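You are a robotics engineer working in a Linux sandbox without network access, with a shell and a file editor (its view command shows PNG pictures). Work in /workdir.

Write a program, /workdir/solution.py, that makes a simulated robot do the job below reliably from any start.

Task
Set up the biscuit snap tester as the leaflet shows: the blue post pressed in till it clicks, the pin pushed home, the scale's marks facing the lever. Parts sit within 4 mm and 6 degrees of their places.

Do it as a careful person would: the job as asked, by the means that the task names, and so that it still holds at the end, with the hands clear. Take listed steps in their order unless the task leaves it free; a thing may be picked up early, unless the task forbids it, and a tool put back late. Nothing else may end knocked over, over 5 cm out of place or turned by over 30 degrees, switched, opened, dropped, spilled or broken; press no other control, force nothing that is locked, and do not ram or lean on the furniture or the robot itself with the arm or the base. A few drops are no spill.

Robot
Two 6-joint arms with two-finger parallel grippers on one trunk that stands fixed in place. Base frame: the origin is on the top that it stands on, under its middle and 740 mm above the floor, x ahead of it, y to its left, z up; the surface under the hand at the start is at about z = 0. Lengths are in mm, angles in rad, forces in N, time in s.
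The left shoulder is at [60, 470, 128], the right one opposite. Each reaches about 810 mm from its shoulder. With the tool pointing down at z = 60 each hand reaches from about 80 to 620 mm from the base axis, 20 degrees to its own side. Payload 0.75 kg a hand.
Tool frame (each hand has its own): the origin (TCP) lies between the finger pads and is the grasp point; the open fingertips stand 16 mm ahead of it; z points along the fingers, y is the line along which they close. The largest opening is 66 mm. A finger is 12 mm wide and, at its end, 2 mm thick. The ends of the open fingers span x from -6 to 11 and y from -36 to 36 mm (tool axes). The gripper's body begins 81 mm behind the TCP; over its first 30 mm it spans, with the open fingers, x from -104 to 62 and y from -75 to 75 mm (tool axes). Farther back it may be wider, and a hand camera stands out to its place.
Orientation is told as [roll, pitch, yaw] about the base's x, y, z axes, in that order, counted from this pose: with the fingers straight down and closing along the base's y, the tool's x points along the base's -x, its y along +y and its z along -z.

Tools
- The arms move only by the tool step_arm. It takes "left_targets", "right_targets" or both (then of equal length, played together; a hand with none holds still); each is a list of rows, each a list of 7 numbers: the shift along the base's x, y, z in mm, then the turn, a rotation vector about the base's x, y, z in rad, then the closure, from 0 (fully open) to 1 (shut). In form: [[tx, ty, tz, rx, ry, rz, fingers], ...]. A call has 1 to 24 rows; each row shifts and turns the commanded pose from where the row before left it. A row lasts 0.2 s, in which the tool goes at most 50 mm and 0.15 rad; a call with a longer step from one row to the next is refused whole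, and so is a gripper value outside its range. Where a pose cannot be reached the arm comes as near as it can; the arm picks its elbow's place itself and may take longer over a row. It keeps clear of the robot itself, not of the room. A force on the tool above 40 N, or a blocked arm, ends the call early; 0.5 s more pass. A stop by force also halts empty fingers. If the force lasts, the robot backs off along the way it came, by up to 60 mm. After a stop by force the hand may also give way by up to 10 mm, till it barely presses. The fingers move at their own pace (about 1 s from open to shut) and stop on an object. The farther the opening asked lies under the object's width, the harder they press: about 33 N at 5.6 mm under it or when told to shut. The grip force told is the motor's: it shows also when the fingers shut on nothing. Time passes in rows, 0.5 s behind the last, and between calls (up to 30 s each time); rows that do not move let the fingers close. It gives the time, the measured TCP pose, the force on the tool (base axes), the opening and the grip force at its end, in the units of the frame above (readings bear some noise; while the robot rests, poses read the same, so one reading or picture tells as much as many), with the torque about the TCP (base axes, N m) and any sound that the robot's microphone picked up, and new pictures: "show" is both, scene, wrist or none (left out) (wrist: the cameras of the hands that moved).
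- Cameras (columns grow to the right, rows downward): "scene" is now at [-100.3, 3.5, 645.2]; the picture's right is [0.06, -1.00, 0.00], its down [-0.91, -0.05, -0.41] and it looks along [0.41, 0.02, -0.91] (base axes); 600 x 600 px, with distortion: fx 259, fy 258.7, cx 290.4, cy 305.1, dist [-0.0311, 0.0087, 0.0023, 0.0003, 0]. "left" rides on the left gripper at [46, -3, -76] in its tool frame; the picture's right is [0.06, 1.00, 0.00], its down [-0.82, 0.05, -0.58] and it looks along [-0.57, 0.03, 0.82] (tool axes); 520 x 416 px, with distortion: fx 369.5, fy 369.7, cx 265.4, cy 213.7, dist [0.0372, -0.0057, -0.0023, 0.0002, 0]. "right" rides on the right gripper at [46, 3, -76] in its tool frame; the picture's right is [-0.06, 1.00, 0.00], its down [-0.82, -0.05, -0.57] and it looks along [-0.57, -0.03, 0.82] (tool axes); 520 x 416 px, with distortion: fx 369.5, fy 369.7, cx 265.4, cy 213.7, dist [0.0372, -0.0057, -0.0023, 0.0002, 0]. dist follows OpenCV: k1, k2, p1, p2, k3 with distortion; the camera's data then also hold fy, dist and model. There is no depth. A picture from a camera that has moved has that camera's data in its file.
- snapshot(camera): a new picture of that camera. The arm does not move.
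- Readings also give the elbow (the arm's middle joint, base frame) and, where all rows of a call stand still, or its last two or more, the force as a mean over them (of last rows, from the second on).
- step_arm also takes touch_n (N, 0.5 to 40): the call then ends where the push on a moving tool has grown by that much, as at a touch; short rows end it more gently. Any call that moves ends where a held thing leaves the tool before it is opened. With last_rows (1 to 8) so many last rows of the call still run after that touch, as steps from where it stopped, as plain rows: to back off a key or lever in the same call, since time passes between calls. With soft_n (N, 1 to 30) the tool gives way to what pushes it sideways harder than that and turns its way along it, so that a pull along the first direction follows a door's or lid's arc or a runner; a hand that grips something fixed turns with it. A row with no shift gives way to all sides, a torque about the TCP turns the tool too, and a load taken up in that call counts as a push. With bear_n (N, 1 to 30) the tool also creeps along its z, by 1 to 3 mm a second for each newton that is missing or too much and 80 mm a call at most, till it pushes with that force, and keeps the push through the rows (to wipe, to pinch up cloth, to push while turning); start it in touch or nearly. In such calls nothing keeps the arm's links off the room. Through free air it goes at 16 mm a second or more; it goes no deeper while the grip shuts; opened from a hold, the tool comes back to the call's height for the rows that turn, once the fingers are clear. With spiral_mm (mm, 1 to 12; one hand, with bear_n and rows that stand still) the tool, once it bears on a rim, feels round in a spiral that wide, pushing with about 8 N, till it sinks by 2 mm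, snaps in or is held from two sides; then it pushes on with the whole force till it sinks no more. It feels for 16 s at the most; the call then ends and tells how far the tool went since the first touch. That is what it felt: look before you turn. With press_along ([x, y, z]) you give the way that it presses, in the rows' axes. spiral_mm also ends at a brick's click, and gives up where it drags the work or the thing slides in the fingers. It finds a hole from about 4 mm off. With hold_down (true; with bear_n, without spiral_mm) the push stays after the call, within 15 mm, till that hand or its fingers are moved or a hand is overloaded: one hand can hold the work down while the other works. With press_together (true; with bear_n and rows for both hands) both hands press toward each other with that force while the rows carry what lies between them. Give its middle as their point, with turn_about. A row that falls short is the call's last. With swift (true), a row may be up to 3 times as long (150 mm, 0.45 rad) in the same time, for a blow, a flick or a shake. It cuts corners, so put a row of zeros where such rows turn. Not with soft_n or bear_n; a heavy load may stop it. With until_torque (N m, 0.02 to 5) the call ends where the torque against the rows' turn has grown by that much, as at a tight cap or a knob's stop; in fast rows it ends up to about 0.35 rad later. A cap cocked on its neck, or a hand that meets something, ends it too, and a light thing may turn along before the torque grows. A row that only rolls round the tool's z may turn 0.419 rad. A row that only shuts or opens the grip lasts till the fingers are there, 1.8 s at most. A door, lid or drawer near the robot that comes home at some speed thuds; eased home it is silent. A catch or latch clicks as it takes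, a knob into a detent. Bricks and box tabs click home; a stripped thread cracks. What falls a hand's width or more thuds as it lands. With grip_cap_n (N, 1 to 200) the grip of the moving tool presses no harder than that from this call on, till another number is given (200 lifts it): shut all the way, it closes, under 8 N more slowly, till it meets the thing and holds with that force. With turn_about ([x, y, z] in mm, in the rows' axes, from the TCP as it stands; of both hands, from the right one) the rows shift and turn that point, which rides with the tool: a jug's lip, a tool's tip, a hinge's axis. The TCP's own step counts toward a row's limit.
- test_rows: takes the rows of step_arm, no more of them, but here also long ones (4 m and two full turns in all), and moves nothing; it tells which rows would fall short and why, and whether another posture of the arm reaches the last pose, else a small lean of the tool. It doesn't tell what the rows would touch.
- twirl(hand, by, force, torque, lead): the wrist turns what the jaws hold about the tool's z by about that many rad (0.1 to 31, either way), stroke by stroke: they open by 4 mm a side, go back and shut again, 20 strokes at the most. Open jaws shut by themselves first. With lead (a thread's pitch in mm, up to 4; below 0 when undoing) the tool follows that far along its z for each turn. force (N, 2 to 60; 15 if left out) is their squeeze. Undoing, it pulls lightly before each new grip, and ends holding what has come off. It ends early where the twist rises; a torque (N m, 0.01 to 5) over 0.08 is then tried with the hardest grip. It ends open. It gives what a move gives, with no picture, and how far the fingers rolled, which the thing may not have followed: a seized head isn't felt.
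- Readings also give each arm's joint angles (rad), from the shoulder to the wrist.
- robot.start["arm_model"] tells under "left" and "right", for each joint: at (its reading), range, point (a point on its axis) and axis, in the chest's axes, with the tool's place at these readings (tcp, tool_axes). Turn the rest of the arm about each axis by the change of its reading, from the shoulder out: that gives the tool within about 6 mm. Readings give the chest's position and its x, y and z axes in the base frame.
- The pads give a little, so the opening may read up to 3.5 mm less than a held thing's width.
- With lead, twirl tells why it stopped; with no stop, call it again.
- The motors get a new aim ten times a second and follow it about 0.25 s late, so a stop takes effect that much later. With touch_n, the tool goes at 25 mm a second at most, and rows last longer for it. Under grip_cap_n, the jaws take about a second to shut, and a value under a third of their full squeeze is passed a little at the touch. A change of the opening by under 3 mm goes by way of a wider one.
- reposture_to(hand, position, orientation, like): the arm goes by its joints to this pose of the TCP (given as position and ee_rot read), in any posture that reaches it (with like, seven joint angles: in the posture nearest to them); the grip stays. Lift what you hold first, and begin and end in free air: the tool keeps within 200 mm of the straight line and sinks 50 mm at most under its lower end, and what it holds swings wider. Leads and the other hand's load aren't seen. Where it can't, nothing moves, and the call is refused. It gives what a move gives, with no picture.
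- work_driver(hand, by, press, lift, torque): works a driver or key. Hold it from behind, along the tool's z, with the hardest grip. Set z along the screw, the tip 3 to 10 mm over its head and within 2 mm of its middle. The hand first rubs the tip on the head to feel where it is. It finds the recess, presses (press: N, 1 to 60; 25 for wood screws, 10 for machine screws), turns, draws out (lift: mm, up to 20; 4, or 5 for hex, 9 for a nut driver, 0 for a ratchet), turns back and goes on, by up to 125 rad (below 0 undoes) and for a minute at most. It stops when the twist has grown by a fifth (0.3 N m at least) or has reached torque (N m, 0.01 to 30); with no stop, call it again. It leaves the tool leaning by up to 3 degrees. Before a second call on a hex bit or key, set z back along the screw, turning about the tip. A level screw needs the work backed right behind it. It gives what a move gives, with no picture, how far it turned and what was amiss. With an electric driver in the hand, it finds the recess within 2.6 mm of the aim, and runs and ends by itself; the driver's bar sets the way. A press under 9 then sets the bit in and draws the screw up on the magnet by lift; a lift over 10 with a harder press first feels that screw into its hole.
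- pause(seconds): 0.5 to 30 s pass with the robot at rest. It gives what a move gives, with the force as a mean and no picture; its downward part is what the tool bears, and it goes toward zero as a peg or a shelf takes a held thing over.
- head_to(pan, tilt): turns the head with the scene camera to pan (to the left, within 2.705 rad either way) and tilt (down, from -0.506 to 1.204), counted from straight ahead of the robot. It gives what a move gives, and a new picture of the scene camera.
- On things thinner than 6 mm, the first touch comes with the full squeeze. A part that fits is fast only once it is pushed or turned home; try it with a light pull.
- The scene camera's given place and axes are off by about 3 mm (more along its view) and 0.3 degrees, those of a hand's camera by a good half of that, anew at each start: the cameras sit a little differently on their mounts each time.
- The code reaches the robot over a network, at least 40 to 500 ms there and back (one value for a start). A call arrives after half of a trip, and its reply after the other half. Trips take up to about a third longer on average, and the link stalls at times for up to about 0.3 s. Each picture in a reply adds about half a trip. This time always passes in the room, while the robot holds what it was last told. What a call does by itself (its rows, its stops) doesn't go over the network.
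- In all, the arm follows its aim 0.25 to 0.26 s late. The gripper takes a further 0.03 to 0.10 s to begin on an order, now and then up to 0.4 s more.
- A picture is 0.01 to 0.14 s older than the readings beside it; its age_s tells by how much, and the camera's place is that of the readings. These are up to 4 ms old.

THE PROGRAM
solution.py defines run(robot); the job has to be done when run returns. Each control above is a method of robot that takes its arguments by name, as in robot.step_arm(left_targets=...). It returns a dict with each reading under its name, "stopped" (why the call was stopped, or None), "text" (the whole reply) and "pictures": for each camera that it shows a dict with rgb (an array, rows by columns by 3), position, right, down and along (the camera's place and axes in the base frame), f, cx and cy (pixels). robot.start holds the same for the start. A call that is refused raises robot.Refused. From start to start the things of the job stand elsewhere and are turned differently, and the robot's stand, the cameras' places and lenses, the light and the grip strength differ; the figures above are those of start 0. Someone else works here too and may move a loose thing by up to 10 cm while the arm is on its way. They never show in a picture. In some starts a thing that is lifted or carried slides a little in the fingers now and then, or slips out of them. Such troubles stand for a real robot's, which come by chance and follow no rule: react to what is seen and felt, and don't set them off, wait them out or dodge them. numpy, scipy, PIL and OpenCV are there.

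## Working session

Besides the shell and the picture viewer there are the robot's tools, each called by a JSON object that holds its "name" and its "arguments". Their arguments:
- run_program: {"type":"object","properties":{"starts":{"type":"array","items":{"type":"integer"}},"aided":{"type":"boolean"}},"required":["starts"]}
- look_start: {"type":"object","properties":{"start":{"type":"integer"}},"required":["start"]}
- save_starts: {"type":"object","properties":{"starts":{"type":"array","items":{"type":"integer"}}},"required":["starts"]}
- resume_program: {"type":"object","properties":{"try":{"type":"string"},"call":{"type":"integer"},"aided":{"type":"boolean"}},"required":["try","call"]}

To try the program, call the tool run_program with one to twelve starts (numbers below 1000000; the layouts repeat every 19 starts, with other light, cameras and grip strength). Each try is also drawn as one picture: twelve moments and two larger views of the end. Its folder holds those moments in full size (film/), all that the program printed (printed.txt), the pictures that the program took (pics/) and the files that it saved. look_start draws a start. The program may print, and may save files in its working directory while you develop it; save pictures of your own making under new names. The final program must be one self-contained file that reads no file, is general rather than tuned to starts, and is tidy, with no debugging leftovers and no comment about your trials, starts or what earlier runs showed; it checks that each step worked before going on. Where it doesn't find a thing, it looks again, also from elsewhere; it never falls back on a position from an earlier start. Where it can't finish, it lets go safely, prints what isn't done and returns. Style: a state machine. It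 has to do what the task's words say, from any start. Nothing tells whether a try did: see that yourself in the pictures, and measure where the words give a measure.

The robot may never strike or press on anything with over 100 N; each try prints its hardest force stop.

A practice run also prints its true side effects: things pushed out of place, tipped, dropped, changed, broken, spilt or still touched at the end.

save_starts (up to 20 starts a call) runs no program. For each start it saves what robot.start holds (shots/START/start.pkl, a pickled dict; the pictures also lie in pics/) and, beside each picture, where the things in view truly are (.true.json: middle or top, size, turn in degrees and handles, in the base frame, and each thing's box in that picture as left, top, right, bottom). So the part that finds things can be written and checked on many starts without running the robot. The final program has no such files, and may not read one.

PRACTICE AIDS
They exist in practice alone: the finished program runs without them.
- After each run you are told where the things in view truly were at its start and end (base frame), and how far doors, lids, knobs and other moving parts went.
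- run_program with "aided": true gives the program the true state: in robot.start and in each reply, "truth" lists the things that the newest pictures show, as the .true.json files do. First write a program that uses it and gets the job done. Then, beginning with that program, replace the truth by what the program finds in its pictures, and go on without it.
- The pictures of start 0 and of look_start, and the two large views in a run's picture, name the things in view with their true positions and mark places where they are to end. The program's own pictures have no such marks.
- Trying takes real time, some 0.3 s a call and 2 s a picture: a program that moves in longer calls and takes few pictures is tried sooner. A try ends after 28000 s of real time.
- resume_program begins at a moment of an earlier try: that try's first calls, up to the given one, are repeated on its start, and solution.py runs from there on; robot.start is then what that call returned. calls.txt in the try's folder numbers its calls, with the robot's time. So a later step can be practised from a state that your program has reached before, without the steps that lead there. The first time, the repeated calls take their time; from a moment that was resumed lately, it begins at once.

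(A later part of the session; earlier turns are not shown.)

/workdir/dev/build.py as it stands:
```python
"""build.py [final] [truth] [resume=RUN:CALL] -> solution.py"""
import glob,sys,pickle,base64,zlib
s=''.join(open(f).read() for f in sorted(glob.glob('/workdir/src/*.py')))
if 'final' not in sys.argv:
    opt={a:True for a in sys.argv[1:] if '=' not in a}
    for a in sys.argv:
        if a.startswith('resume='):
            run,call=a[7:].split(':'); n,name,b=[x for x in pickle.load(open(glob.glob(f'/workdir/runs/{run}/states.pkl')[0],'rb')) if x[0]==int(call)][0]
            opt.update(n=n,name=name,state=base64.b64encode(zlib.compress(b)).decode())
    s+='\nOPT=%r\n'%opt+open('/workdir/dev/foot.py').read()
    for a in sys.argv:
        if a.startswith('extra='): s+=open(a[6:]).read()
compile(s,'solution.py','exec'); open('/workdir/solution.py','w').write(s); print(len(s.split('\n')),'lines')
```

```bash
cd /workdir && cat src/50_arm.py src/60_plan.py
```

```text
# ---------------------------------------------------------------- moving an arm

class Stopped(Exception):
    """A move ended early."""


class Arm:
    """An arm with its hand and camera. Its joints stick, so each is ordered past its goal by a lead that is learnt."""

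    PLAY = np.array([2.5, 19, 8, 3, 4.5, 2]) / 1000  # the usual lead
    SAG = np.array([20, 75, 60, 40, 55, 25]) / 1000  # the largest one
    STIFFNESS = np.array([50, 105, 120, 35, 30, 8]) * 1000  # N mm for each rad beyond it
    JOLT = np.array([0.7, 1.5, 1.5, 1, 1.2, 1]) / 1000  # the error of a small step
    SLANT = (1.5, 1.0, 1.0, 3.5, 2.0, 3.5)  # degrees by which a joint's reading may be off
    FLEX = spread(0.5, 0.25)  # what posture and load add to that
    SUBSETS = np.array(list(product((False, True), repeat=6))[1:])

    def __init__(self, robot, world, side):
        self.robot, self.world, self.side, self.camera = robot, world, side, side + " camera"
        self.sign = 1 if side == "left" else -1
        self.chain = Chain((60, 470 * self.sign, 128))
        self.nodes = [f"{side} joint {k}" for k in range(6)] + [side + " palm"]
        doubts = [spread(0.2, 0.1 + axis * slant) for axis, slant in zip(Chain.AXES, self.SLANT)] + [spread(1.5, 0.2)]
        for node, parent, link, cov in zip(self.nodes, [None] + self.nodes, self.chain.links, doubts):
            world.put(node, parent, link, cov)
        world.loosen(self.nodes[0], spread(5, 0.3))
        world.put(side, self.nodes[-1], np.eye(4), self.FLEX)
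        world.put("stand " + side, None, pose(self.chain.shoulder * (1, 1, 0)), spread(0, 0))
        self.q = self.order = self.chain.joints(self.read_pose(robot.start))
        self.edges = np.array([-self.PLAY, self.PLAY])
        self.closure, self.load, self.calibrated, self.parked = 0.0, None, False, False
        self.take(robot.start)
        mount = inv(self.read_pose(robot.start)) @ camera_pose(robot.start["pictures"][side])
        world.put(self.camera, side, mount, spread(2, 0.2))

    def read_pose(self, reply):
        axes = Rotation.from_euler("xyz", reply[self.side + "_ee_rot"]).as_matrix()
        return pose(reply[self.side + "_position"], axes @ DOWN)

    def read_joints(self, reply):
        """The joint angles that best suit both the read angles and the read pose."""
        T = self.read_pose(reply)
        q = self.chain.joints(T)
        angles = np.delete(reply[self.side + "_joint angles"], 2) * np.where([1, 0, 0, 1, 0, 1], -self.sign, 1)
        J = self.jacobian(T[:3, 3], q) / np.repeat([130, 1.4], 3)[:, None]
        return q + np.linalg.solve(J.T @ J + np.eye(6), angles - q) if norm(angles - q) < 0.05 else angles

    def take(self, reply):
        q = self.read_joints(reply)
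        self.world.fade(self.side, np.exp(-0.01 - 1.5 * norm(q - self.q)), self.FLEX)
        self.q, self.reply, self.width = q, reply, reply[self.side + "_width"]
        self.world.hear(reply.get("heard"))
        for node, axis, angle in zip(self.nodes, Chain.AXES, q):
            self.world.drive[node] = turn(axis * angle)

    @property
    def pose(self):
        return self.world.pose(self.side)

    @property
    def held(self):
        return self.world.pose(self.load, self.side)

    def frames(self, q):
        """Where the joints and the tool truly are at the joint readings q."""
        links = [self.world.local[node] for node in self.nodes]
        return self.chain.frames(q, links[:-1] + [links[-1] @ self.world.local[self.side]])

    def solve(self, goal):
        """The joint readings at which the tool truly is at the goal, or nearest to it."""
        q = self.chain.nearest(goal)
        for _ in range(3):
            q = self.chain.nearest(goal @ inv(self.frames(q)[-1]) @ self.chain.tool(q))
        return q

    def jacobian(self, point, q=None):
        axes = [(T[:3, :3] @ axis, T[:3, 3]) for T, axis in zip(self.frames(self.q if q is None else q), Chain.AXES)]
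        return np.array([np.r_[np.cross(axis, point - origin), axis] for axis, origin in axes]).T

    def balls(self):
        """Balls in the tool frame that cover the hand and its load."""
        balls = hand_balls(round(self.width))
        if self.load:
            extra = part_balls(kind_of(self.load))
            balls = np.r_[balls, np.c_[carry(self.held, extra[:, :3]), extra[:, 3]]]
        return balls

    def rows(self, orders, pace):
        """Joint orders as rows of tool steps."""
        aims = [self.chain.tool(self.order)]
        for start, end in zip([self.order] + orders, orders):
            tools = [self.chain.tool(q) for q in np.linspace(start, end, 9)]
            steps = np.array([offset(b, a) for a, b in zip(tools, tools[1:])])
            count = int(8 * max(norm(steps[:, :3]).max() / 42, norm(steps[:, 3:]).max() / 0.135) / pace) + 1
            aims += [self.chain.tool(q) for q in np.linspace(start, end, count + 1)[1:]]
        return [[*offset(b, a).tolist(), self.closure] for a, b in zip(aims, aims[1:])]

    def reaches(self, tool):
        """Whether the robot lets the hand come down to a pose near the arm's stand."""
        if self.chain.palm_room(tool) > 40:
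            return True
        rows = self.rows([self.solve(raised(tool, height)) for height in (150, 50, -5)], pace=3)
        return "fall short" not in self.robot.test_rows(**{self.side + "_targets": rows})["text"]

    def send(self, orders, pace=1.0, rest=2, **options):
        rows = self.rows(orders, pace) + [[0.0] * 6 + [self.closure]] * rest
        self.order = [self.order, *orders][-1]
        for first in range(0, len(rows), 24):
            self.take(self.robot.step_arm(**{self.side + "_targets": rows[first:first + 24]}, **options))
            if self.reply["stopped"]:
                self.order = self.q
                raise Stopped
            if "out of reach" in self.reply["text"] or (first + 24 >= len(rows) and np.abs(self.order - self.q).max() > 0.25):
                self.edges = np.array([-self.PLAY, self.PLAY])
                self.aim_at(self.q)
                raise Stopped

    def aim_at(self, q):
        """Orders joint angles near the present ones by their pose, so that the arm's aim is known exactly."""
        T, self.order = self.chain.tool(q), q
        with suppress(self.robot.Refused):
            self.take(self.robot.reposture_to(
                hand=self.side, position=T[:3, 3].tolist(), like=list(self.reply[self.side + "_joint angles"]),
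                orientation=Rotation.from_matrix(T[:3, :3] @ DOWN).as_euler("xyz").tolist()))

    def lead(self, step):
        return np.where(step > 1e-4, self.edges[1], np.where(step < -1e-4, self.edges[0], self.edges.mean(0)))

    def follow(self, path, pace=1.0, free=True):
        """Goes through joint readings. In free air, what is left between order and reading renews the leads."""
        path, self.parked = [self.q] + list(path), False
        orders = []
        for start, end in zip(path, path[1:]):
            ahead = start + self.lead(end - start)
            if np.abs(ahead - (orders[-1] if orders else self.order)).max() > 0.004:
                orders.append(ahead)
            orders.append(ahead + end - start)
        self.send(orders, pace)
        if free:
            span = norm(np.ptp([self.chain.tool(q)[:3, 3] for q in path], axis=0))
            self.learn(path[-1] - path[-2], self.q - path[-2], span > 20)

    def learn(self, wanted, moved, far):
        for j in np.flatnonzero(np.abs(wanted) > 1e-4):
            way, side, play = np.sign(wanted[j]), int(wanted[j] > 0), self.PLAY[j]
            miss, most = self.order[j] - self.q[j] - self.edges[side, j], 0.5 * play + 0.005
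            if far:
                own = other = 0.85 * miss
            elif moved[j] * way > 0.0008:
                own, other = np.clip(miss, -most, most) * np.array([0.6, 0.35])
            else:
                own, other = np.clip(miss + 0.12 * way * play, -0.7 * most, 0.7 * most) * np.array([1, 0.4])
            band = np.clip(self.edges[1, j] - self.edges[0, j] + way * (own - other), 1.4 * play, 2.4 * play)
            self.edges[side, j] = np.clip(self.edges[side, j] + own, -self.SAG[j], self.SAG[j])
            self.edges[1 - side, j] = self.edges[side, j] - way * band

    def glide(self, *goals, pace=1.0, free=True):
        """Takes the tool through poses along straight lines."""
        path = []
        for start, goal in zip((self.pose,) + goals, goals):
            step = offset(goal, start)
            count = int(norm(step[:3]) / 40) + 1
            path += [self.solve(nudge(start, step * (k + 1) / count)) for k in range(count)]
        self.follow(path, pace, free)

    def give(self, point, force):
        """How much farther the joints must be ordered to lean on a point with a force."""
        return self.jacobian(point)[:3].T @ force / self.STIFFNESS

    def press(self, tip, goal, force=0 * Z):
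        """Takes a frame that rides on the tool slowly to a goal, and leans on it there with a force."""
        self.follow([self.solve(goal @ inv(tip)) + self.give(goal[:3, 3], force)], pace=0.12, free=False)

    def trim(self, tip, goal, tolerance, tries=6):
        """Brings a frame that rides on the tool to a goal, within tolerances (mm, degrees) along the goal's axes.

        Joints that would have to turn back are left still where the others can do their work.
        """
        weights = np.kron(np.eye(2), goal[:3, :3].T) / (np.array(tolerance) * (1, 1, 1, DEG, DEG, DEG))[:, None]
        for left in range(tries, -1, -1):
            T = self.pose @ tip
            error = weights @ offset(goal, T)
            if np.abs(error).max() < 1 or not left:
                return np.abs(error).max()
            J, lead, options = weights @ self.jacobian(T[:3, 3]), self.order - self.q, []
            for used in self.SUBSETS:
                step = np.zeros(6)
                step[used] = np.linalg.solve(J[:, used].T @ J[:, used] + 30 * np.eye(used.sum()), J[:, used].T @ error)
                step = np.clip(self.q + step, Chain.LOW - Chain.SPARE, Chain.HIGH + Chain.SPARE) - self.q
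                jolt = used * np.hypot(self.JOLT, 0.12 * (self.lead(step) - lead))
                options.append((norm(error - J @ step) ** 2 + 0.5 * ((J * jolt) ** 2).sum(), step * used))
            self.follow([self.q + min(options, key=lambda option: option[0])[1]])

    def open(self, width):
        self.closure = float(np.clip(1 - width / 66, 0, 1))
        self.send([], rest=3)

    def shut(self, force):
        self.closure = 1.0
        self.send([], rest=4, grip_cap_n=force)

    def ease(self, force=0 * Z):
        """Takes all strain but this force off the joints."""
        self.send([self.q + self.edges.mean(0) + self.give(self.pose[:3, 3], force)], rest=0)

    def gaps(self, path, skip):
        """For joint readings along a path, how near the arm, the hand and its load come to anything."""
        frames = np.array([self.frames(q) for q in path])
        forearm = np.array([(0, 0, z, 35) for z in range(-240, 0, 60)])
        return np.min([self.world.room(frames[:, -1], self.balls(), skip), lowest(frames[:, -1], self.balls()),
                       self.world.room(frames[:, 3], forearm, skip), self.chain.palm_room(frames[:, -1])], 0)

    def travel(self, goal, margin=24):
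        """Goes to a pose in free air: up, across and down. A load goes no higher than the things on the way ask for."""
        least = 30 if self.load or norm(offset(goal, self.pose)[:2]) < 120 else 130
        skip, balls, best = [self.load, "stand " + self.side], self.balls(), None
        for pull, height in sorted(product((0, 70, 150), range(least, 300, 25)), key=sum):
            ends = [pose(max(height - lowest(T, balls), 0) * Z) @ T for T in (self.pose, goal)]
            inward = [unit(self.chain.wrist(T) * (1, 1, 0)) * np.clip(norm(self.chain.wrist(T)[:2]) - 230, 0, pull)
                      for T in ends]
            corners = [self.q] + [self.solve(pose(-way) @ T) for T, way in zip(ends, inward)] + [self.solve(goal)]
            path = np.concatenate([np.linspace(a, b, int(np.abs(b - a).max() / 0.06) + 2)
                                   for a, b in zip(corners, corners[1:])])
            gaps = self.gaps(path, skip)
            gone = np.cumsum(np.r_[0, norm(np.diff([self.chain.tool(q)[:3, 3] for q in path], axis=0))])
            asked = np.minimum(margin, np.minimum(gaps[0] + 0.25 * gone, gaps[-1] + 0.25 * (gone[-1] - gone)) - 4)
            if best is None or (gaps - asked).min() > best[0] + 1:
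                best = (gaps - asked).min(), corners
            if best[0] >= -1:
                break
        corners = best[1]
        self.follow([b for a, b, c in zip(corners, corners[1:], corners[2:]) if min(norm(b - a), norm(c - b)) > 0.02]
                    + corners[-1:])

    def park(self):
        if not self.parked:
            self.travel(pose((280, 490 * self.sign, 250), DOWN))
            self.aim_at(self.order)
            self.parked = True


# ---------------------------------------------------------------- which hand, which hold, which way

@dataclass
class Move:
    """One pick and place. The part goes to its seat, or to a spot on the table if it needs another hand or hold."""

    arm: object
    hold: Hold
    spot: np.ndarray
    cost: float


class Planner:
    RELAY = 3.0  # what setting a part down on the way costs

    def __init__(self, world, arms):
        self.world, self.arms, self.shunned = world, arms, []

    def shun(self, arm, tool):
        """Makes tool poses like one that has failed dearer."""
        self.shunned.append((self.arms.index(arm), tool))

    def costs(self, part, places, choices, step=None, around=True):
        """What it costs to hold a part at some places, or to do a step there, by place, arm, twin and hold."""
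        twins = KINDS[kind_of(part)].twins
        tools = np.asarray(places)[:, None, None] @ twins[:, None] @ np.array([hold.T for hold in choices])
        lean = np.arctan2(-tools[..., 2, 0], -tools[..., 2, 2]) / DEG
        cost = (lean / 45) ** 2 + 8 * tools[..., 2, 1] ** 2 + np.where(tools[..., 2, 2] < -0.6, 0, np.inf)
        hover = 30 * Z
        if step:
            cost += 2 * ramp(lean, 10, 45) ** 2 + 8 * ramp(lean, 0, -45) ** 1.5
            hover = places[0][:3, :3] @ step.way * -(step.depth + 10)
        cost = np.stack([cost + np.maximum(arm.chain.strain(tools), arm.chain.strain(pose(hover) @ tools))
                         for arm in self.arms], 1)
        for a, tool in self.shunned:
            cost[:, a] += 2 * np.exp(-(((tools - tool) / (0.2, 0.2, 0.2, 30)) ** 2).sum((-1, -2)))
        for k, hold in enumerate(choices):
            balls, fit = hand_balls(hold.width + 4), np.isfinite(cost[..., k]).any(1)
            poses, crowding = tools[:, :, k][fit], np.zeros(fit.shape)
            body = balls[balls[:, 3] > 10]
            tips, rest = np.where(lowest(poses, balls) > 1.2, 10.0, 0), lowest(poses, body)
            if around:
                tips = np.minimum(tips, self.world.room(poses, balls, [part], 10.0))
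                rest = np.minimum(rest, self.world.room(poses, body, [part], 20.0))
            crowding[fit] = np.where((tips > 0.5) & (rest > 3), 2 * ramp(tips, 10, 0) ** 2 + 2 * ramp(rest, 20, 3) ** 2, np.inf)
            cost[..., k] += crowding[:, None]
        return cost

    def spots(self, part):
        """Free places on the table where the part can stand, with a cost for tight ones."""
        kind = kind_of(part)
        fallen = kind not in ("pin", "carrier") and self.world.pose(part)[2, 2] < 0.7
        places = np.array([pose((x, y, 0)) @ T for rest in RESTS[kind][:None if fallen else 1]
                           for T in headings(kind, rest, 30 if fallen else 20)
                           for x, y in product(range(70, 460, 35), range(-350, 351, 35))])
        gaps = self.world.room(places, part_balls(kind), [part], 45.0)
        return places[gaps > 22], ramp(gaps[gaps > 22], 45, 22)

    def parking(self, part, arm, hold):
        """The best spot for setting down a held part, or None."""
        spots, tight = self.spots(part)
        costs = self.costs(part, spots, [hold], around=False)[:, self.arms.index(arm)].min((1, 2))
        costs += tight + norm(spots[:, :3, 3] - self.world.middle(part)) / 300
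        return next((spot for spot in spots[np.argsort(costs)[:200]]
                     if self.costs(part, [spot], [hold])[0, self.arms.index(arm)].min() < 5), None)

    def plan(self, step, arm=None):
        """The next move that brings a part toward its seat, or None."""
        for _ in range(25):
            move = self.cheapest(step, arm)
            if move is None or move.arm.reaches(self.world.pose(step.part) @ move.hold.T):
                return move
            self.shun(move.arm, self.world.pose(step.part) @ move.hold.T)
        return None

    def cheapest(self, step, arm):
        kind = KINDS[kind_of(step.part)]
        extra = np.array([hold.cost for hold in kind.holds])
        picks = self.costs(step.part, [self.world.pose(step.part)], kind.holds)[0] + extra
        if arm:
            picks += np.array([0 if other is arm else 1 for other in self.arms])[:, None, None]
        onward = self.costs(step.part, [self.world.seat(step)], kind.holds, step)[0].min(1)
        stops = np.full(onward.shape, -1)
        if (picks + onward[:, None]).min() > self.RELAY + 1:
            spots, tight = self.spots(step.part)
            onward, stops = self.relays(step.part, picks.min(1), onward, spots, tight)
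        total = picks + onward[:, None]
        a, twin, k = np.unravel_index(total.argmin(), total.shape)
        if np.isinf(total.min()):
            return None
        hold = Hold(kind.twins[twin] @ kind.holds[k].T, kind.holds[k].width, 0)
        return Move(self.arms[a], hold, spots[stops[a, k]] if stops[a, k] >= 0 else None, total.min())

    def relays(self, part, picks, direct, spots, tight):
        """For each arm and hold, the cost of the way on with up to two stops, and the spot of the first stop."""
        choices = KINDS[kind_of(part)].holds
        extra = np.array([hold.cost for hold in choices])
        there, checked = self.costs(part, spots, choices, around=False).min(2), set()
        while True:
            onward, stops, tables = direct, np.full(direct.shape, -1), []
            for _ in range(2):
                afresh = (there + onward + extra).reshape(len(spots), -1)
                through = there + (afresh.min(1) + tight + self.RELAY)[:, None, None]
                tables.append((stops.ravel(), afresh.argmin(1)))
                stops = np.where(through.min(0) < direct, through.argmin(0), -1)
                onward = np.minimum(through.min(0), direct)
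            first = stops.ravel()[(picks + onward).argmin()]
            later, best = tables[1]
            unchecked = list({first, later[best[first]]} - checked - {-1}) if first >= 0 else []
            if not unchecked:
                return onward, stops
            there[unchecked] = self.costs(part, spots[unchecked], choices).min(2)
            checked.update(unchecked)
```

```bash
cd /workdir && cat src/78_fit.py src/70_eyes.py src/45_world.py
```

```text
# ---------------------------------------------------------------- seating a part

class Fitting:
    """The last millimetres of a step: the held part is lined up by sight and eased into its seat."""

    def __init__(self, arm, step):
        self.arm, self.world, self.step, self.kind = arm, arm.world, step, kind_of(step.part)

    @property
    def seat(self):
        return self.world.seat(self.step)

    def error(self, tip=np.eye(4)):
        """Where a frame on the part lies, and how it is turned, in the frame of the seat."""
        return offset(inv(self.seat) @ self.world.pose(self.step.part) @ tip, np.eye(4))

    def short(self):
        """How far the part still is from its seat, along its way in."""
        return -self.error()[:3] @ self.step.way

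    def engaged(self, depth=-1.0):
        """Whether the part is this deep on its way in, so that it can only go on or back."""
        return self.short() < self.step.depth - depth and norm(np.cross(self.error()[:3], self.step.way)) < 12

    def before(self, short, aside=(0, 0, 0)):
        return self.seat @ pose(aside - short * np.array(self.step.way))

    def look(self):
        """Whether the tester shows where it is believed. The part's place in the fingers is renewed too."""
        sight = glance(self.arm)
        sight.see_load(self.arm)
        return sight.see_laden("base", self.step.marks, least=0.55)

    def line_up(self, short, tolerance, tries=6, aside=(0, 0, 0), tip=np.eye(4)):
        return self.arm.trim(self.arm.held @ tip, self.before(short, aside) @ tip, tolerance, tries)

    def advance(self, short, stride, aside=(0, 0, 0)):
        """Whether the part goes on to this distance from its seat, in strides and without force."""
        stalls = 0
        while self.short() > short + 1.2 and stalls < 3:
            start = self.short()
            wanted = min(stride, start - short, 0.7 * (start - short) + 0.7)
            self.arm.press(self.arm.held, self.before(start - wanted, aside), 0.4 * stalls * self.seat[:3, :3] @ self.step.way)
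            stalls += start - self.short() < 0.3 * wanted
        return stalls < 3

    def back_out(self):
        self.arm.ease()
        way = self.seat[:3, :3] @ self.step.way
        for _ in range(8):
            left = self.step.depth + 7 - self.short()
            if left > 2:
                self.arm.press(np.eye(4), pose(-way * min(left, 12)) @ self.arm.pose)

    def run(self):
        """Whether the part went in far enough to let go of it."""
        way_in = {"biscuit": self.lay_biscuit, "lever": self.lay_lever, "pin": self.push_pin,
                  "large": self.thread, "medium": self.thread, "small": self.thread}.get(self.kind, self.plug)
        for attempt in range(5 if way_in == self.plug else 2):
            if attempt or (way_in == self.plug and self.engaged()):
                self.back_out()
            if way_in(attempt):
                return True
            if self.step.host != "base" and not self.world.clicked:
                break
        return False

    def corners(self, slopes):
        """The corners toward which the arm can tilt the part; the one farthest from the camera is liked best."""
        ahead = -np.sign(carry(inv(self.seat), self.world.pose(self.arm.camera)[:3, 3]))
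        ways = ahead * [(1, 1, 0), (1, -1, 0), (-1, 1, 0), (-1, -1, 0)]
        tools = [self.before(self.step.depth + 7) @ turn(np.cross(Z, way * slopes)) @ inv(self.arm.held) for way in ways]
        strains = self.arm.chain.strain(np.array([self.arm.chain.tool(self.arm.solve(tool)) for tool in tools]))
        return ways[np.argsort(strains + (0, 0.4, 0.8, 0.9))[:max(np.isfinite(strains).sum(), 1)]]

    def plug(self, attempt):
        """Tilted and set off, the part dips one corner into its pocket, slides to the pocket's corner and rights itself."""
        arm, depth, light = self.arm, self.step.depth, self.kind == "carrier"
        foot, swing = (np.array([2.8, 2.8, 0]), 20) if light else (SHAPES[self.kind].high * (1, 1, 0), 0.5)
        slopes = np.minimum(np.where(foot < foot.max(), 1.75, 1.25) / (foot + 0.01), 9 * DEG)
        ways = self.corners(slopes)
        way = ways[max(attempt - 1, 0) % len(ways)]
        tip, inset, tilt = pose(way * foot), min(2.2, 0.4 * foot[:2].min()), np.cross(Z, way * slopes)

        def aim(inset, sunk, share=1.0):
            return self.seat @ tip @ pose((depth - sunk) * Z - inset * way, rot(share * tilt))

        def lean(goal, sideways, down):
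            arm.press(arm.held @ tip, goal, self.seat[:3, :3] @ (sideways * way - down * Z) * (0.35 if light else 1))

        def sunk():
            return depth - self.error(tip)[2]

        def gaps():
            return (foot - self.error(tip)[:3] * way)[:2]

        arm.trim(arm.held @ tip, aim(inset, -7), (1.5, 1.5, 2, 1.2, 1.2, 2 * swing), 3)
        self.look()
        arm.trim(arm.held @ tip, aim(inset, -3), (0.9, 0.9, 1.5, 1.2, 1.2, swing), 5)
        for down in (0.3, 1):
            if sunk() < min(1.6, 0.2 * foot[:2].min()):
                lean(aim(inset, 3.5), 0, down)
        for sideways in (0.5, 1.2):
            if gaps().max() > 0.2 and gaps().min() > -1.2:
                lean(aim(-0.5, 3.5), sideways, 1.2)
        if gaps().min() < -1.2 and sunk() < 0.8:
            return False
        for k in range(6):
            deeper = min(sunk() + 3, depth)
            lean(aim(-0.5, deeper, min(ramp(deeper, 9, 2), ramp(k, 3, 0))), 0.8 * ramp(sunk(), 8, 3), 1 + 0.6 * k)
            if self.short() < 0.8 + light or (k >= 2 and sunk() < 2.5):
                break
        for down in (2, 3, 0):
            self.look()
            if sunk() < 3 or not down or (self.short() < 1.2 + light and norm(self.error()[3:5]) < 2.5 * DEG):
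                break
            lean(aim(0, depth, 0), 0, down)
        if self.short() > depth - 5 or norm(self.error()[3:5]) > 4 * DEG:
            return False
        for force in (6, 10, 14, 18):
            if self.kind == "pivot" and not self.world.clicked:
                arm.press(arm.held, self.seat, -force * Z)
        return True

    def lay_biscuit(self, _):
        self.line_up(self.step.depth + 5, (1, 1.5, 2, 1.5, 2, 1.5), 3)
        self.look()
        self.line_up(self.step.depth + 2, (0.6, 1, 1.2, 1, 2, 0.8))
        self.line_up(1, (0.9, 1.5, 1, 1.2, 3, 1.2), 3)
        return self.short() < 4

    def lay_lever(self, _):
        """The lever sinks into the slots with its counterweight well clear of the post, then slides up to it."""
        if not self.engaged(12):
            aside = (-5, 0, 0)
            self.line_up(self.step.depth + 8, (2, 1, 2, 1.5, 1, 0.6), 3, aside)
            self.look()
            self.line_up(self.step.depth + 4, (1.5, 0.6, 1.5, 1.2, 0.7, 0.3), 6, aside)
            if not self.advance(12, 6, aside):
                return False
            self.look()
            self.advance(1.5, 6, aside)
        stalls = 0
        for _ in range(7):
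            start = self.error()[0]
            if abs(start) < 0.6 or stalls > 1:
                break
            wanted = np.clip(-start, -2.2, 2.2)
            self.arm.press(self.arm.held, self.before(min(self.short(), 1.5), X * (start + wanted)))
            stalls += (self.error()[0] - start) / wanted < 0.3
        return self.short() < 6

    def push_pin(self, _):
        """The pin bears slightly down on the post, so as not to lift it, and is wiggled where it sticks."""
        tip, stalls = pose(38 * Y), 0
        if not self.engaged(4):
            self.line_up(self.step.depth + 8, (1, 2, 1, 1, 10, 1), 4, tip=tip)
            self.look()
            self.line_up(self.step.depth + 3, (0.5, 1.5, 0.5, 0.8, 10, 0.8), 7, tip=tip)
        while self.short() > 0.5 and stalls < 7 and self.world.clicked:
            start, home = self.short(), self.short() < 2
            wanted, wiggle = min(6, 0.7 * start + 1.2), bool(stalls) * rot(2.2 * stalls * Y) @ X
            self.arm.press(self.arm.held, self.before(start - wanted, 0.5 * wiggle - 0.3 * Z * self.engaged(4)),
                           self.seat[:3, 1] * 0.4 * stalls)
            stalls = 0 if start - self.short() > 0.3 * wanted else stalls + 1
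            if home and stalls > 1:
                break
        self.look()
        return self.short() < 11

    def thread(self, _):
        if not self.engaged(4):
            self.line_up(self.step.depth + 7, (1.2, 1.2, 2, 1.5, 1.5, 15), 3)
            self.look()
            self.line_up(self.step.depth + 2.5, (0.6, 0.6, 1.5, 1.5, 1.5, 15))
        if not self.advance(self.step.depth - 7, 3.5):
            return False
        self.advance(0.8, 7)
        return self.short() < 6

# ---------------------------------------------------------------- looking with the hands

SLIP = spread((2, 0.5, 3), (1.2, 6, 1.2))  # how a part may slide in the fingers
SHOVE = spread((4, 4, 0.1), (0.1, 0.1, 2))  # how a thing on the table may have been pushed
RATTLE = spread((0.1, 0.1, 0.02), 0.05)  # how a seated part may shift between two looks


class Sight:
    """One picture, in which known things are looked for near their believed places."""

    FINE, COARSE = spread(0.12, 0.12), spread(0.7, 0.4)  # how far one thing's match is trusted, and a group's

    def __init__(self, world, camera, data, screens=()):
        self.world, self.camera, self.picture, self.fixed = world, camera, Picture(data), list(screens)

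    def screens(self, names, shape, T):
        """The other things that may hide some of a shape."""
        target, found = carry(T, shape.middle), list(self.fixed)
        for other in self.world.things([*names, "mast"]):
            screen, place = SHAPES[kind_of(other)], self.world.pose(other, self.camera)
            shares = np.linspace(0.05, 1, 20)
            if (screen.distance(carry(inv(place), shares[:, None] * target)) < shares * shape.radius + 10).any():
                found.append((screen, place, 0.5))
        return found

    def find(self, name, riders, slack=0):
        """The best match of a thing; slack (its parent's axes) widens the search."""
        axes = np.kron(np.eye(2), self.world.pose(self.world.parent[name], self.camera)[:3, :3])
        cov = 2 * self.world.doubt(name, self.camera) + spread(0.4, 0.2) + axes @ (slack * np.ones((6, 6))) @ axes.T
        shape, T = self.world.laden(name, riders), self.world.pose(name, self.camera)
        return match(self.picture, shape, T, cov, self.screens([name, *riders], shape, T))

    def trust(self, name, found, floor=FINE):
        floor = about(found.T[:3, :3] @ found.outline.local.mean(0), floor)
        if name == "lever" and abs(inv(found.T)[1, 3]) < 30:  # its place along its length shows only from the side
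            floor[:3, :3] += 100 * np.outer(found.T[:3, 0], found.T[:3, 0])
        soften = np.linalg.inv(np.eye(6) + found.information @ floor)
        self.world.fuse(name, self.camera, found.T, soften @ found.information, soften @ found.pull)

    def see(self, name, *slacks, least=0.55, riders=()):
        """Whether a thing shows where it is believed, or else within ever wider slacks. What shows is taken in."""
        found, moved = self.find(name, riders), 0
        for k, slack in enumerate(slacks):
            if found.merit < 0.9 - 0.1 * (k + bool(riders)):
                other = self.find(name, riders, slack)
                if other.merit > found.merit + 0.04 * (k + 1) and other.length > 0.5 * found.length:
                    found, moved = other, slack
        good = found.merit > least and found.length > 60
        if good:
            self.world.loosen(name, moved)
            self.trust(name, found, self.COARSE if riders else self.FINE)
        return good

    def see_laden(self, name, riders, least=0.6):
        """Whether a thing shows with the parts on it. They are first found as one, then each by itself."""
        if not self.see(name, SHOVE, least=least, riders=riders):
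            return False
        for other in riders:
            self.world.loosen(other, RATTLE)
        for other in (*riders, name) if riders else ():
            found = self.find(other, ())
            if found.merit > 0.6 and found.length > 60 and found.surprise < 12:
                self.trust(other, found)
            elif found.length > 250 and other != name:
                self.see(other, spread(1, 1.5), least=0.72)
        return True

    def see_load(self, arm):
        """Whether the held part shows between the fingers."""
        slip = about(PADS[:3, 3] - arm.held[:3, 3], SLIP)
        return self.see(arm.load, slip, 7 * slip, least=0.45)

    def sees_band(self):
        """Whether the scale's side that is turned to the camera bears the red band; None if it shows too little."""
        T = self.world.pose("scale", self.camera)
        eye = inv(T)[:3, 3]
        points = carry(T, RED_BAND * (1, -np.sign(eye[1]), 1))
        for screen, place, grow in self.screens(["scale"], SHAPES["scale"], T):
            points = points[~screen.hides(inv(place)[:3, 3], carry(inv(place), points), grow)]
        pixels = self.picture.project(points)
        pixels = pixels[self.picture.within(pixels)]
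        if len(pixels) < 9 or abs(unit(eye - RED_BAND.mean(0))[1]) < 0.25:
            return None
        return sample(self.picture.colour("red", True), pixels[None]).mean() > 0.3


def overview(robot, world, pan, tilt):
    """A new picture from the head's camera."""
    data = robot.head_to(pan=pan, tilt=tilt)["pictures"]["scene"]
    world.drive["head"] = camera_pose(data)
    return Sight(world, "scene", data)


def glance(arm):
    """A new picture from an arm's camera."""
    arm.send([], rest=1, show="wrist")
    hand = (fingers(round(arm.width + 1.5 * bool(arm.load))), arm.world.pose(arm.side, arm.camera), 1.0)
    return Sight(arm.world, arm.camera, arm.reply["pictures"][arm.side], [hand])


def viewpoint(arm, point, distance, lean=-10, unlike=()):
    """A free tool pose from which the camera looks at a point, not from certain directions; None if there is none."""
    spot = arm.world.pose(arm.camera, arm.side)[:3, 3] + distance * rot(-30 * DEG * Y) @ Z
    yaws, leans = np.array(list(product(range(0, 360, 15), range(-25, 30, 10)))).T
    tools = np.array([pose(point, rot(Z * a * DEG) @ DOWN @ rot(-Y * b * DEG)) @ pose(-spot) for a, b in zip(yaws, leans)])
    cost = arm.chain.strain(tools) + ((leans - lean) / 25) ** 2 + 0.2 * norm(arm.chain.joints(tools) - arm.q)
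    cost += np.where(np.minimum(arm.world.room(tools, arm.balls()), lowest(tools, arm.balls())) > 25, 0, np.inf)
    cost += sum(3 * ramp(tools[:, :3, 0] @ way, 0.2, 1) for way in unlike)
    return tools[cost.argmin()] if np.isfinite(cost.min()) else None


class World(Belief):
    """The belief, with the shapes of the things in it."""

    FLOORS = ("base", "holder", "rest")  # flat things that a part may come to lie on

    def __init__(self):
        super().__init__()
        self.missing, self.clicked = set(THINGS), False
        for name in ("mast", "head") + THINGS:
            self.put(name, None, pose(300 * X * (name in THINGS)), spread(0, 0))
        self.put("scene", "head", np.eye(4), spread((3, 3, 5), 0.35))
        for cradle, riders in CRADLES.items():
            for name, place in riders.items():
                self.put(name, cradle, pose(place), spread((0.8, 1, 0.5), (0.7, 0.7, 1 if name == "lever" else 6)))
                self.missing.discard(name)

    def hear(self, sounds):
        """The blue post's catch snaps as it takes, and pops as it lets go."""
        for sound in re.findall("snap|click|pop", str(sounds)):
            self.clicked = sound != "pop"

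    def known(self, name):
        return name is None or (name not in self.missing and self.known(self.parent[name]))

    def things(self, skip=()):
        return [name for name in self.rows if kind_of(name) in SHAPES and name not in skip and self.known(name)]

    def riders(self, name):
        """The parts that lie on a thing, or on one of those."""
        first = [other for other in THINGS if self.parent[other] == name and other not in self.missing]
        return first + [rider for other in first for rider in self.riders(other)]

    def laden(self, name, riders):
        """The shape of a thing together with some parts that lie on it."""
        shape = SHAPES[kind_of(name)]
        parts = [(SHAPES[kind_of(other)], self.pose(other, name)[:3, 3]) for other in riders]
        blocks = [block.moved(place, part.colour) for part, place in parts for block in part.solids + part.hollows]
        return Shape(shape.colour, *shape.solids, *shape.hollows, *blocks) if blocks else shape

    def seat(self, step):
        return self.pose(step.host) @ pose(step.seat)

    def middle(self, name):
        return carry(self.pose(name), SHAPES[kind_of(name)].middle)

    def stand(self, name, T, shift, angle):
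        """Puts a thing on the table, known to within a shift (mm) and a turn (degrees)."""
        self.put(name, None, T, spread((shift, shift, 0.15), (0.1, 0.1, angle)))
        self.missing.discard(name)

    def floor(self, point):
        """The height of what a part would lie on at this place."""
        boards = [(SHAPES[name].solids[0], self.pose(name)) for name in self.things() if name in self.FLOORS]
        return max([0] + [board.high[2] for board, T in boards if board.distance(carry(inv(T), (*point[:2], 1))) < 0])

    def room(self, poses, balls, skip=(), enough=40.0):
        """For each pose, the least gap between the balls that ride on it and the things, up to enough."""
        poses = np.asarray(poses)
        points = balls[:, :3] @ np.swapaxes(poses[..., :3, :3], -1, -2) + poses[..., None, :3, 3]
        radii = np.broadcast_to(balls[:, 3], points.shape[:-1])
        gaps = np.full(radii.shape, enough)
        for name in self.things(skip):
            shape, local = SHAPES[kind_of(name)], carry(inv(self.pose(name)), points)
            near = np.maximum(shape.low - local, local - shape.high).max(-1) < gaps + radii
            if near.any():
                gaps[near] = np.minimum(gaps[near], shape.distance(local[near]) - radii[near])
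        return gaps.min(-1)


def lowest(poses, balls):
    """For each pose, the height over the table of the balls that ride on it."""
    return (poses[..., 2, :3] @ balls[:, :3].T - balls[:, 3]).min(-1) + poses[..., 2, 3]
```

```bash
cd /workdir && export OMP_NUM_THREADS=1 OPENBLAS_NUM_THREADS=1 && timeout 560 python3 -u dev/pl.py > /tmp/pl.txt 2>&1; cat /tmp/pl.txt; python3 dev/build.py
```

```text
0 11s sup:L-15(4.9) pin:R5(4.4)>[105,-105]L4(1.4)
1 5s cup:L-5(1.6) sup:L12(2.0) lev:R33(2.7) pin:R-5(4.3)>[350,0]L4(1.1) sma:R12(3.3)
2 2s sup:L12(1.6) pin:R12(1.6) sca:R26(2.3) lar:R12(3.2)
3 2s car:R33(3.8) lar:R33(3.9) med:L26(2.9) sma:R33(4.0)
4 2s pin:R12(3.2) sca:L33(3.2)
5 15s sup:L12(1.6) sup:L33(3.7) piv:L39(3.9) bis:L12(1.6) pin:R12(1.7) lar:R12(1.6) med:R-35(7.1)>[70,175]L5(1.1) sma:R12(1.7)
6 23s lev:R33(2.6) pin:R5(4.2)>[140,0]L4(1.1) sca:L26(1.5) sma:R-35(6.3)>[70,-245]R12(1.4)
7 20s gui:R45(6.5)>[70,175]L5(0.0) piv:L-0(11.0)>[70,105]L45(6.5)>[140,35]R5(0.0) pin:R12(1.7) car:L26(1.7) lar:R-35(5.5)>[70,105]L5(1.1) med:R-5(4.3)>[140,-35]L5(1.1) sma:R5(4.3)>[140,-35]L5(1.1)
8 8s pin:R5(4.5)>[140,-70]L5(1.3) lar:R12(1.5) med:R12(1.6) sma:R12(1.6)
9 10s sup:L19(1.6) lev:R26(1.7) pin:R12(4.1)>[245,35]L4(1.1) sca:L5(3.1)>[105,70]R5(0.1)
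10 7s lev:R-5(3.0)>[280,0]L0(0.0) pin:L5(3.9) car:R39(3.6) med:R-15(4.6)>[140,105]L5(1.1)
11 8s pin:R19(4.4)>[140,105]L4(1.2)
12 3s cup:L12(4.0) car:R26(2.4) med:R19(2.3) sma:R19(2.3)
13 10s cup:L12(1.8) sup:L12(1.7) gui:L19(1.7) pin:R12(2.7) car:R-35(5.0)>[70,-245]R5(0.0)
14 8s pin:R-5(7.1)>[210,70]L-2(3.9) sca:L12(1.9) car:R39(3.6) med:R5(4.3)>[175,-35]L5(1.1)
15 15s sup:L12(1.7) sup:L12(3.3) piv:L-35(5.0)>[70,105]L5(0.0) pin:R12(1.6) sca:L-5(3.0)>[140,0]R5(0.0) car:R-35(5.0)>[70,-245]R5(0.0)
16 3s pin:R12(3.2) sma:R12(1.6)
17 4s sup:L26(4.7) lev:R33(2.3) pin:L12(2.6) sca:L12(1.7) car:R19(1.8) med:R12(1.6)
18 3s pin:R12(2.3) sma:R12(1.7)
2146 lines
```

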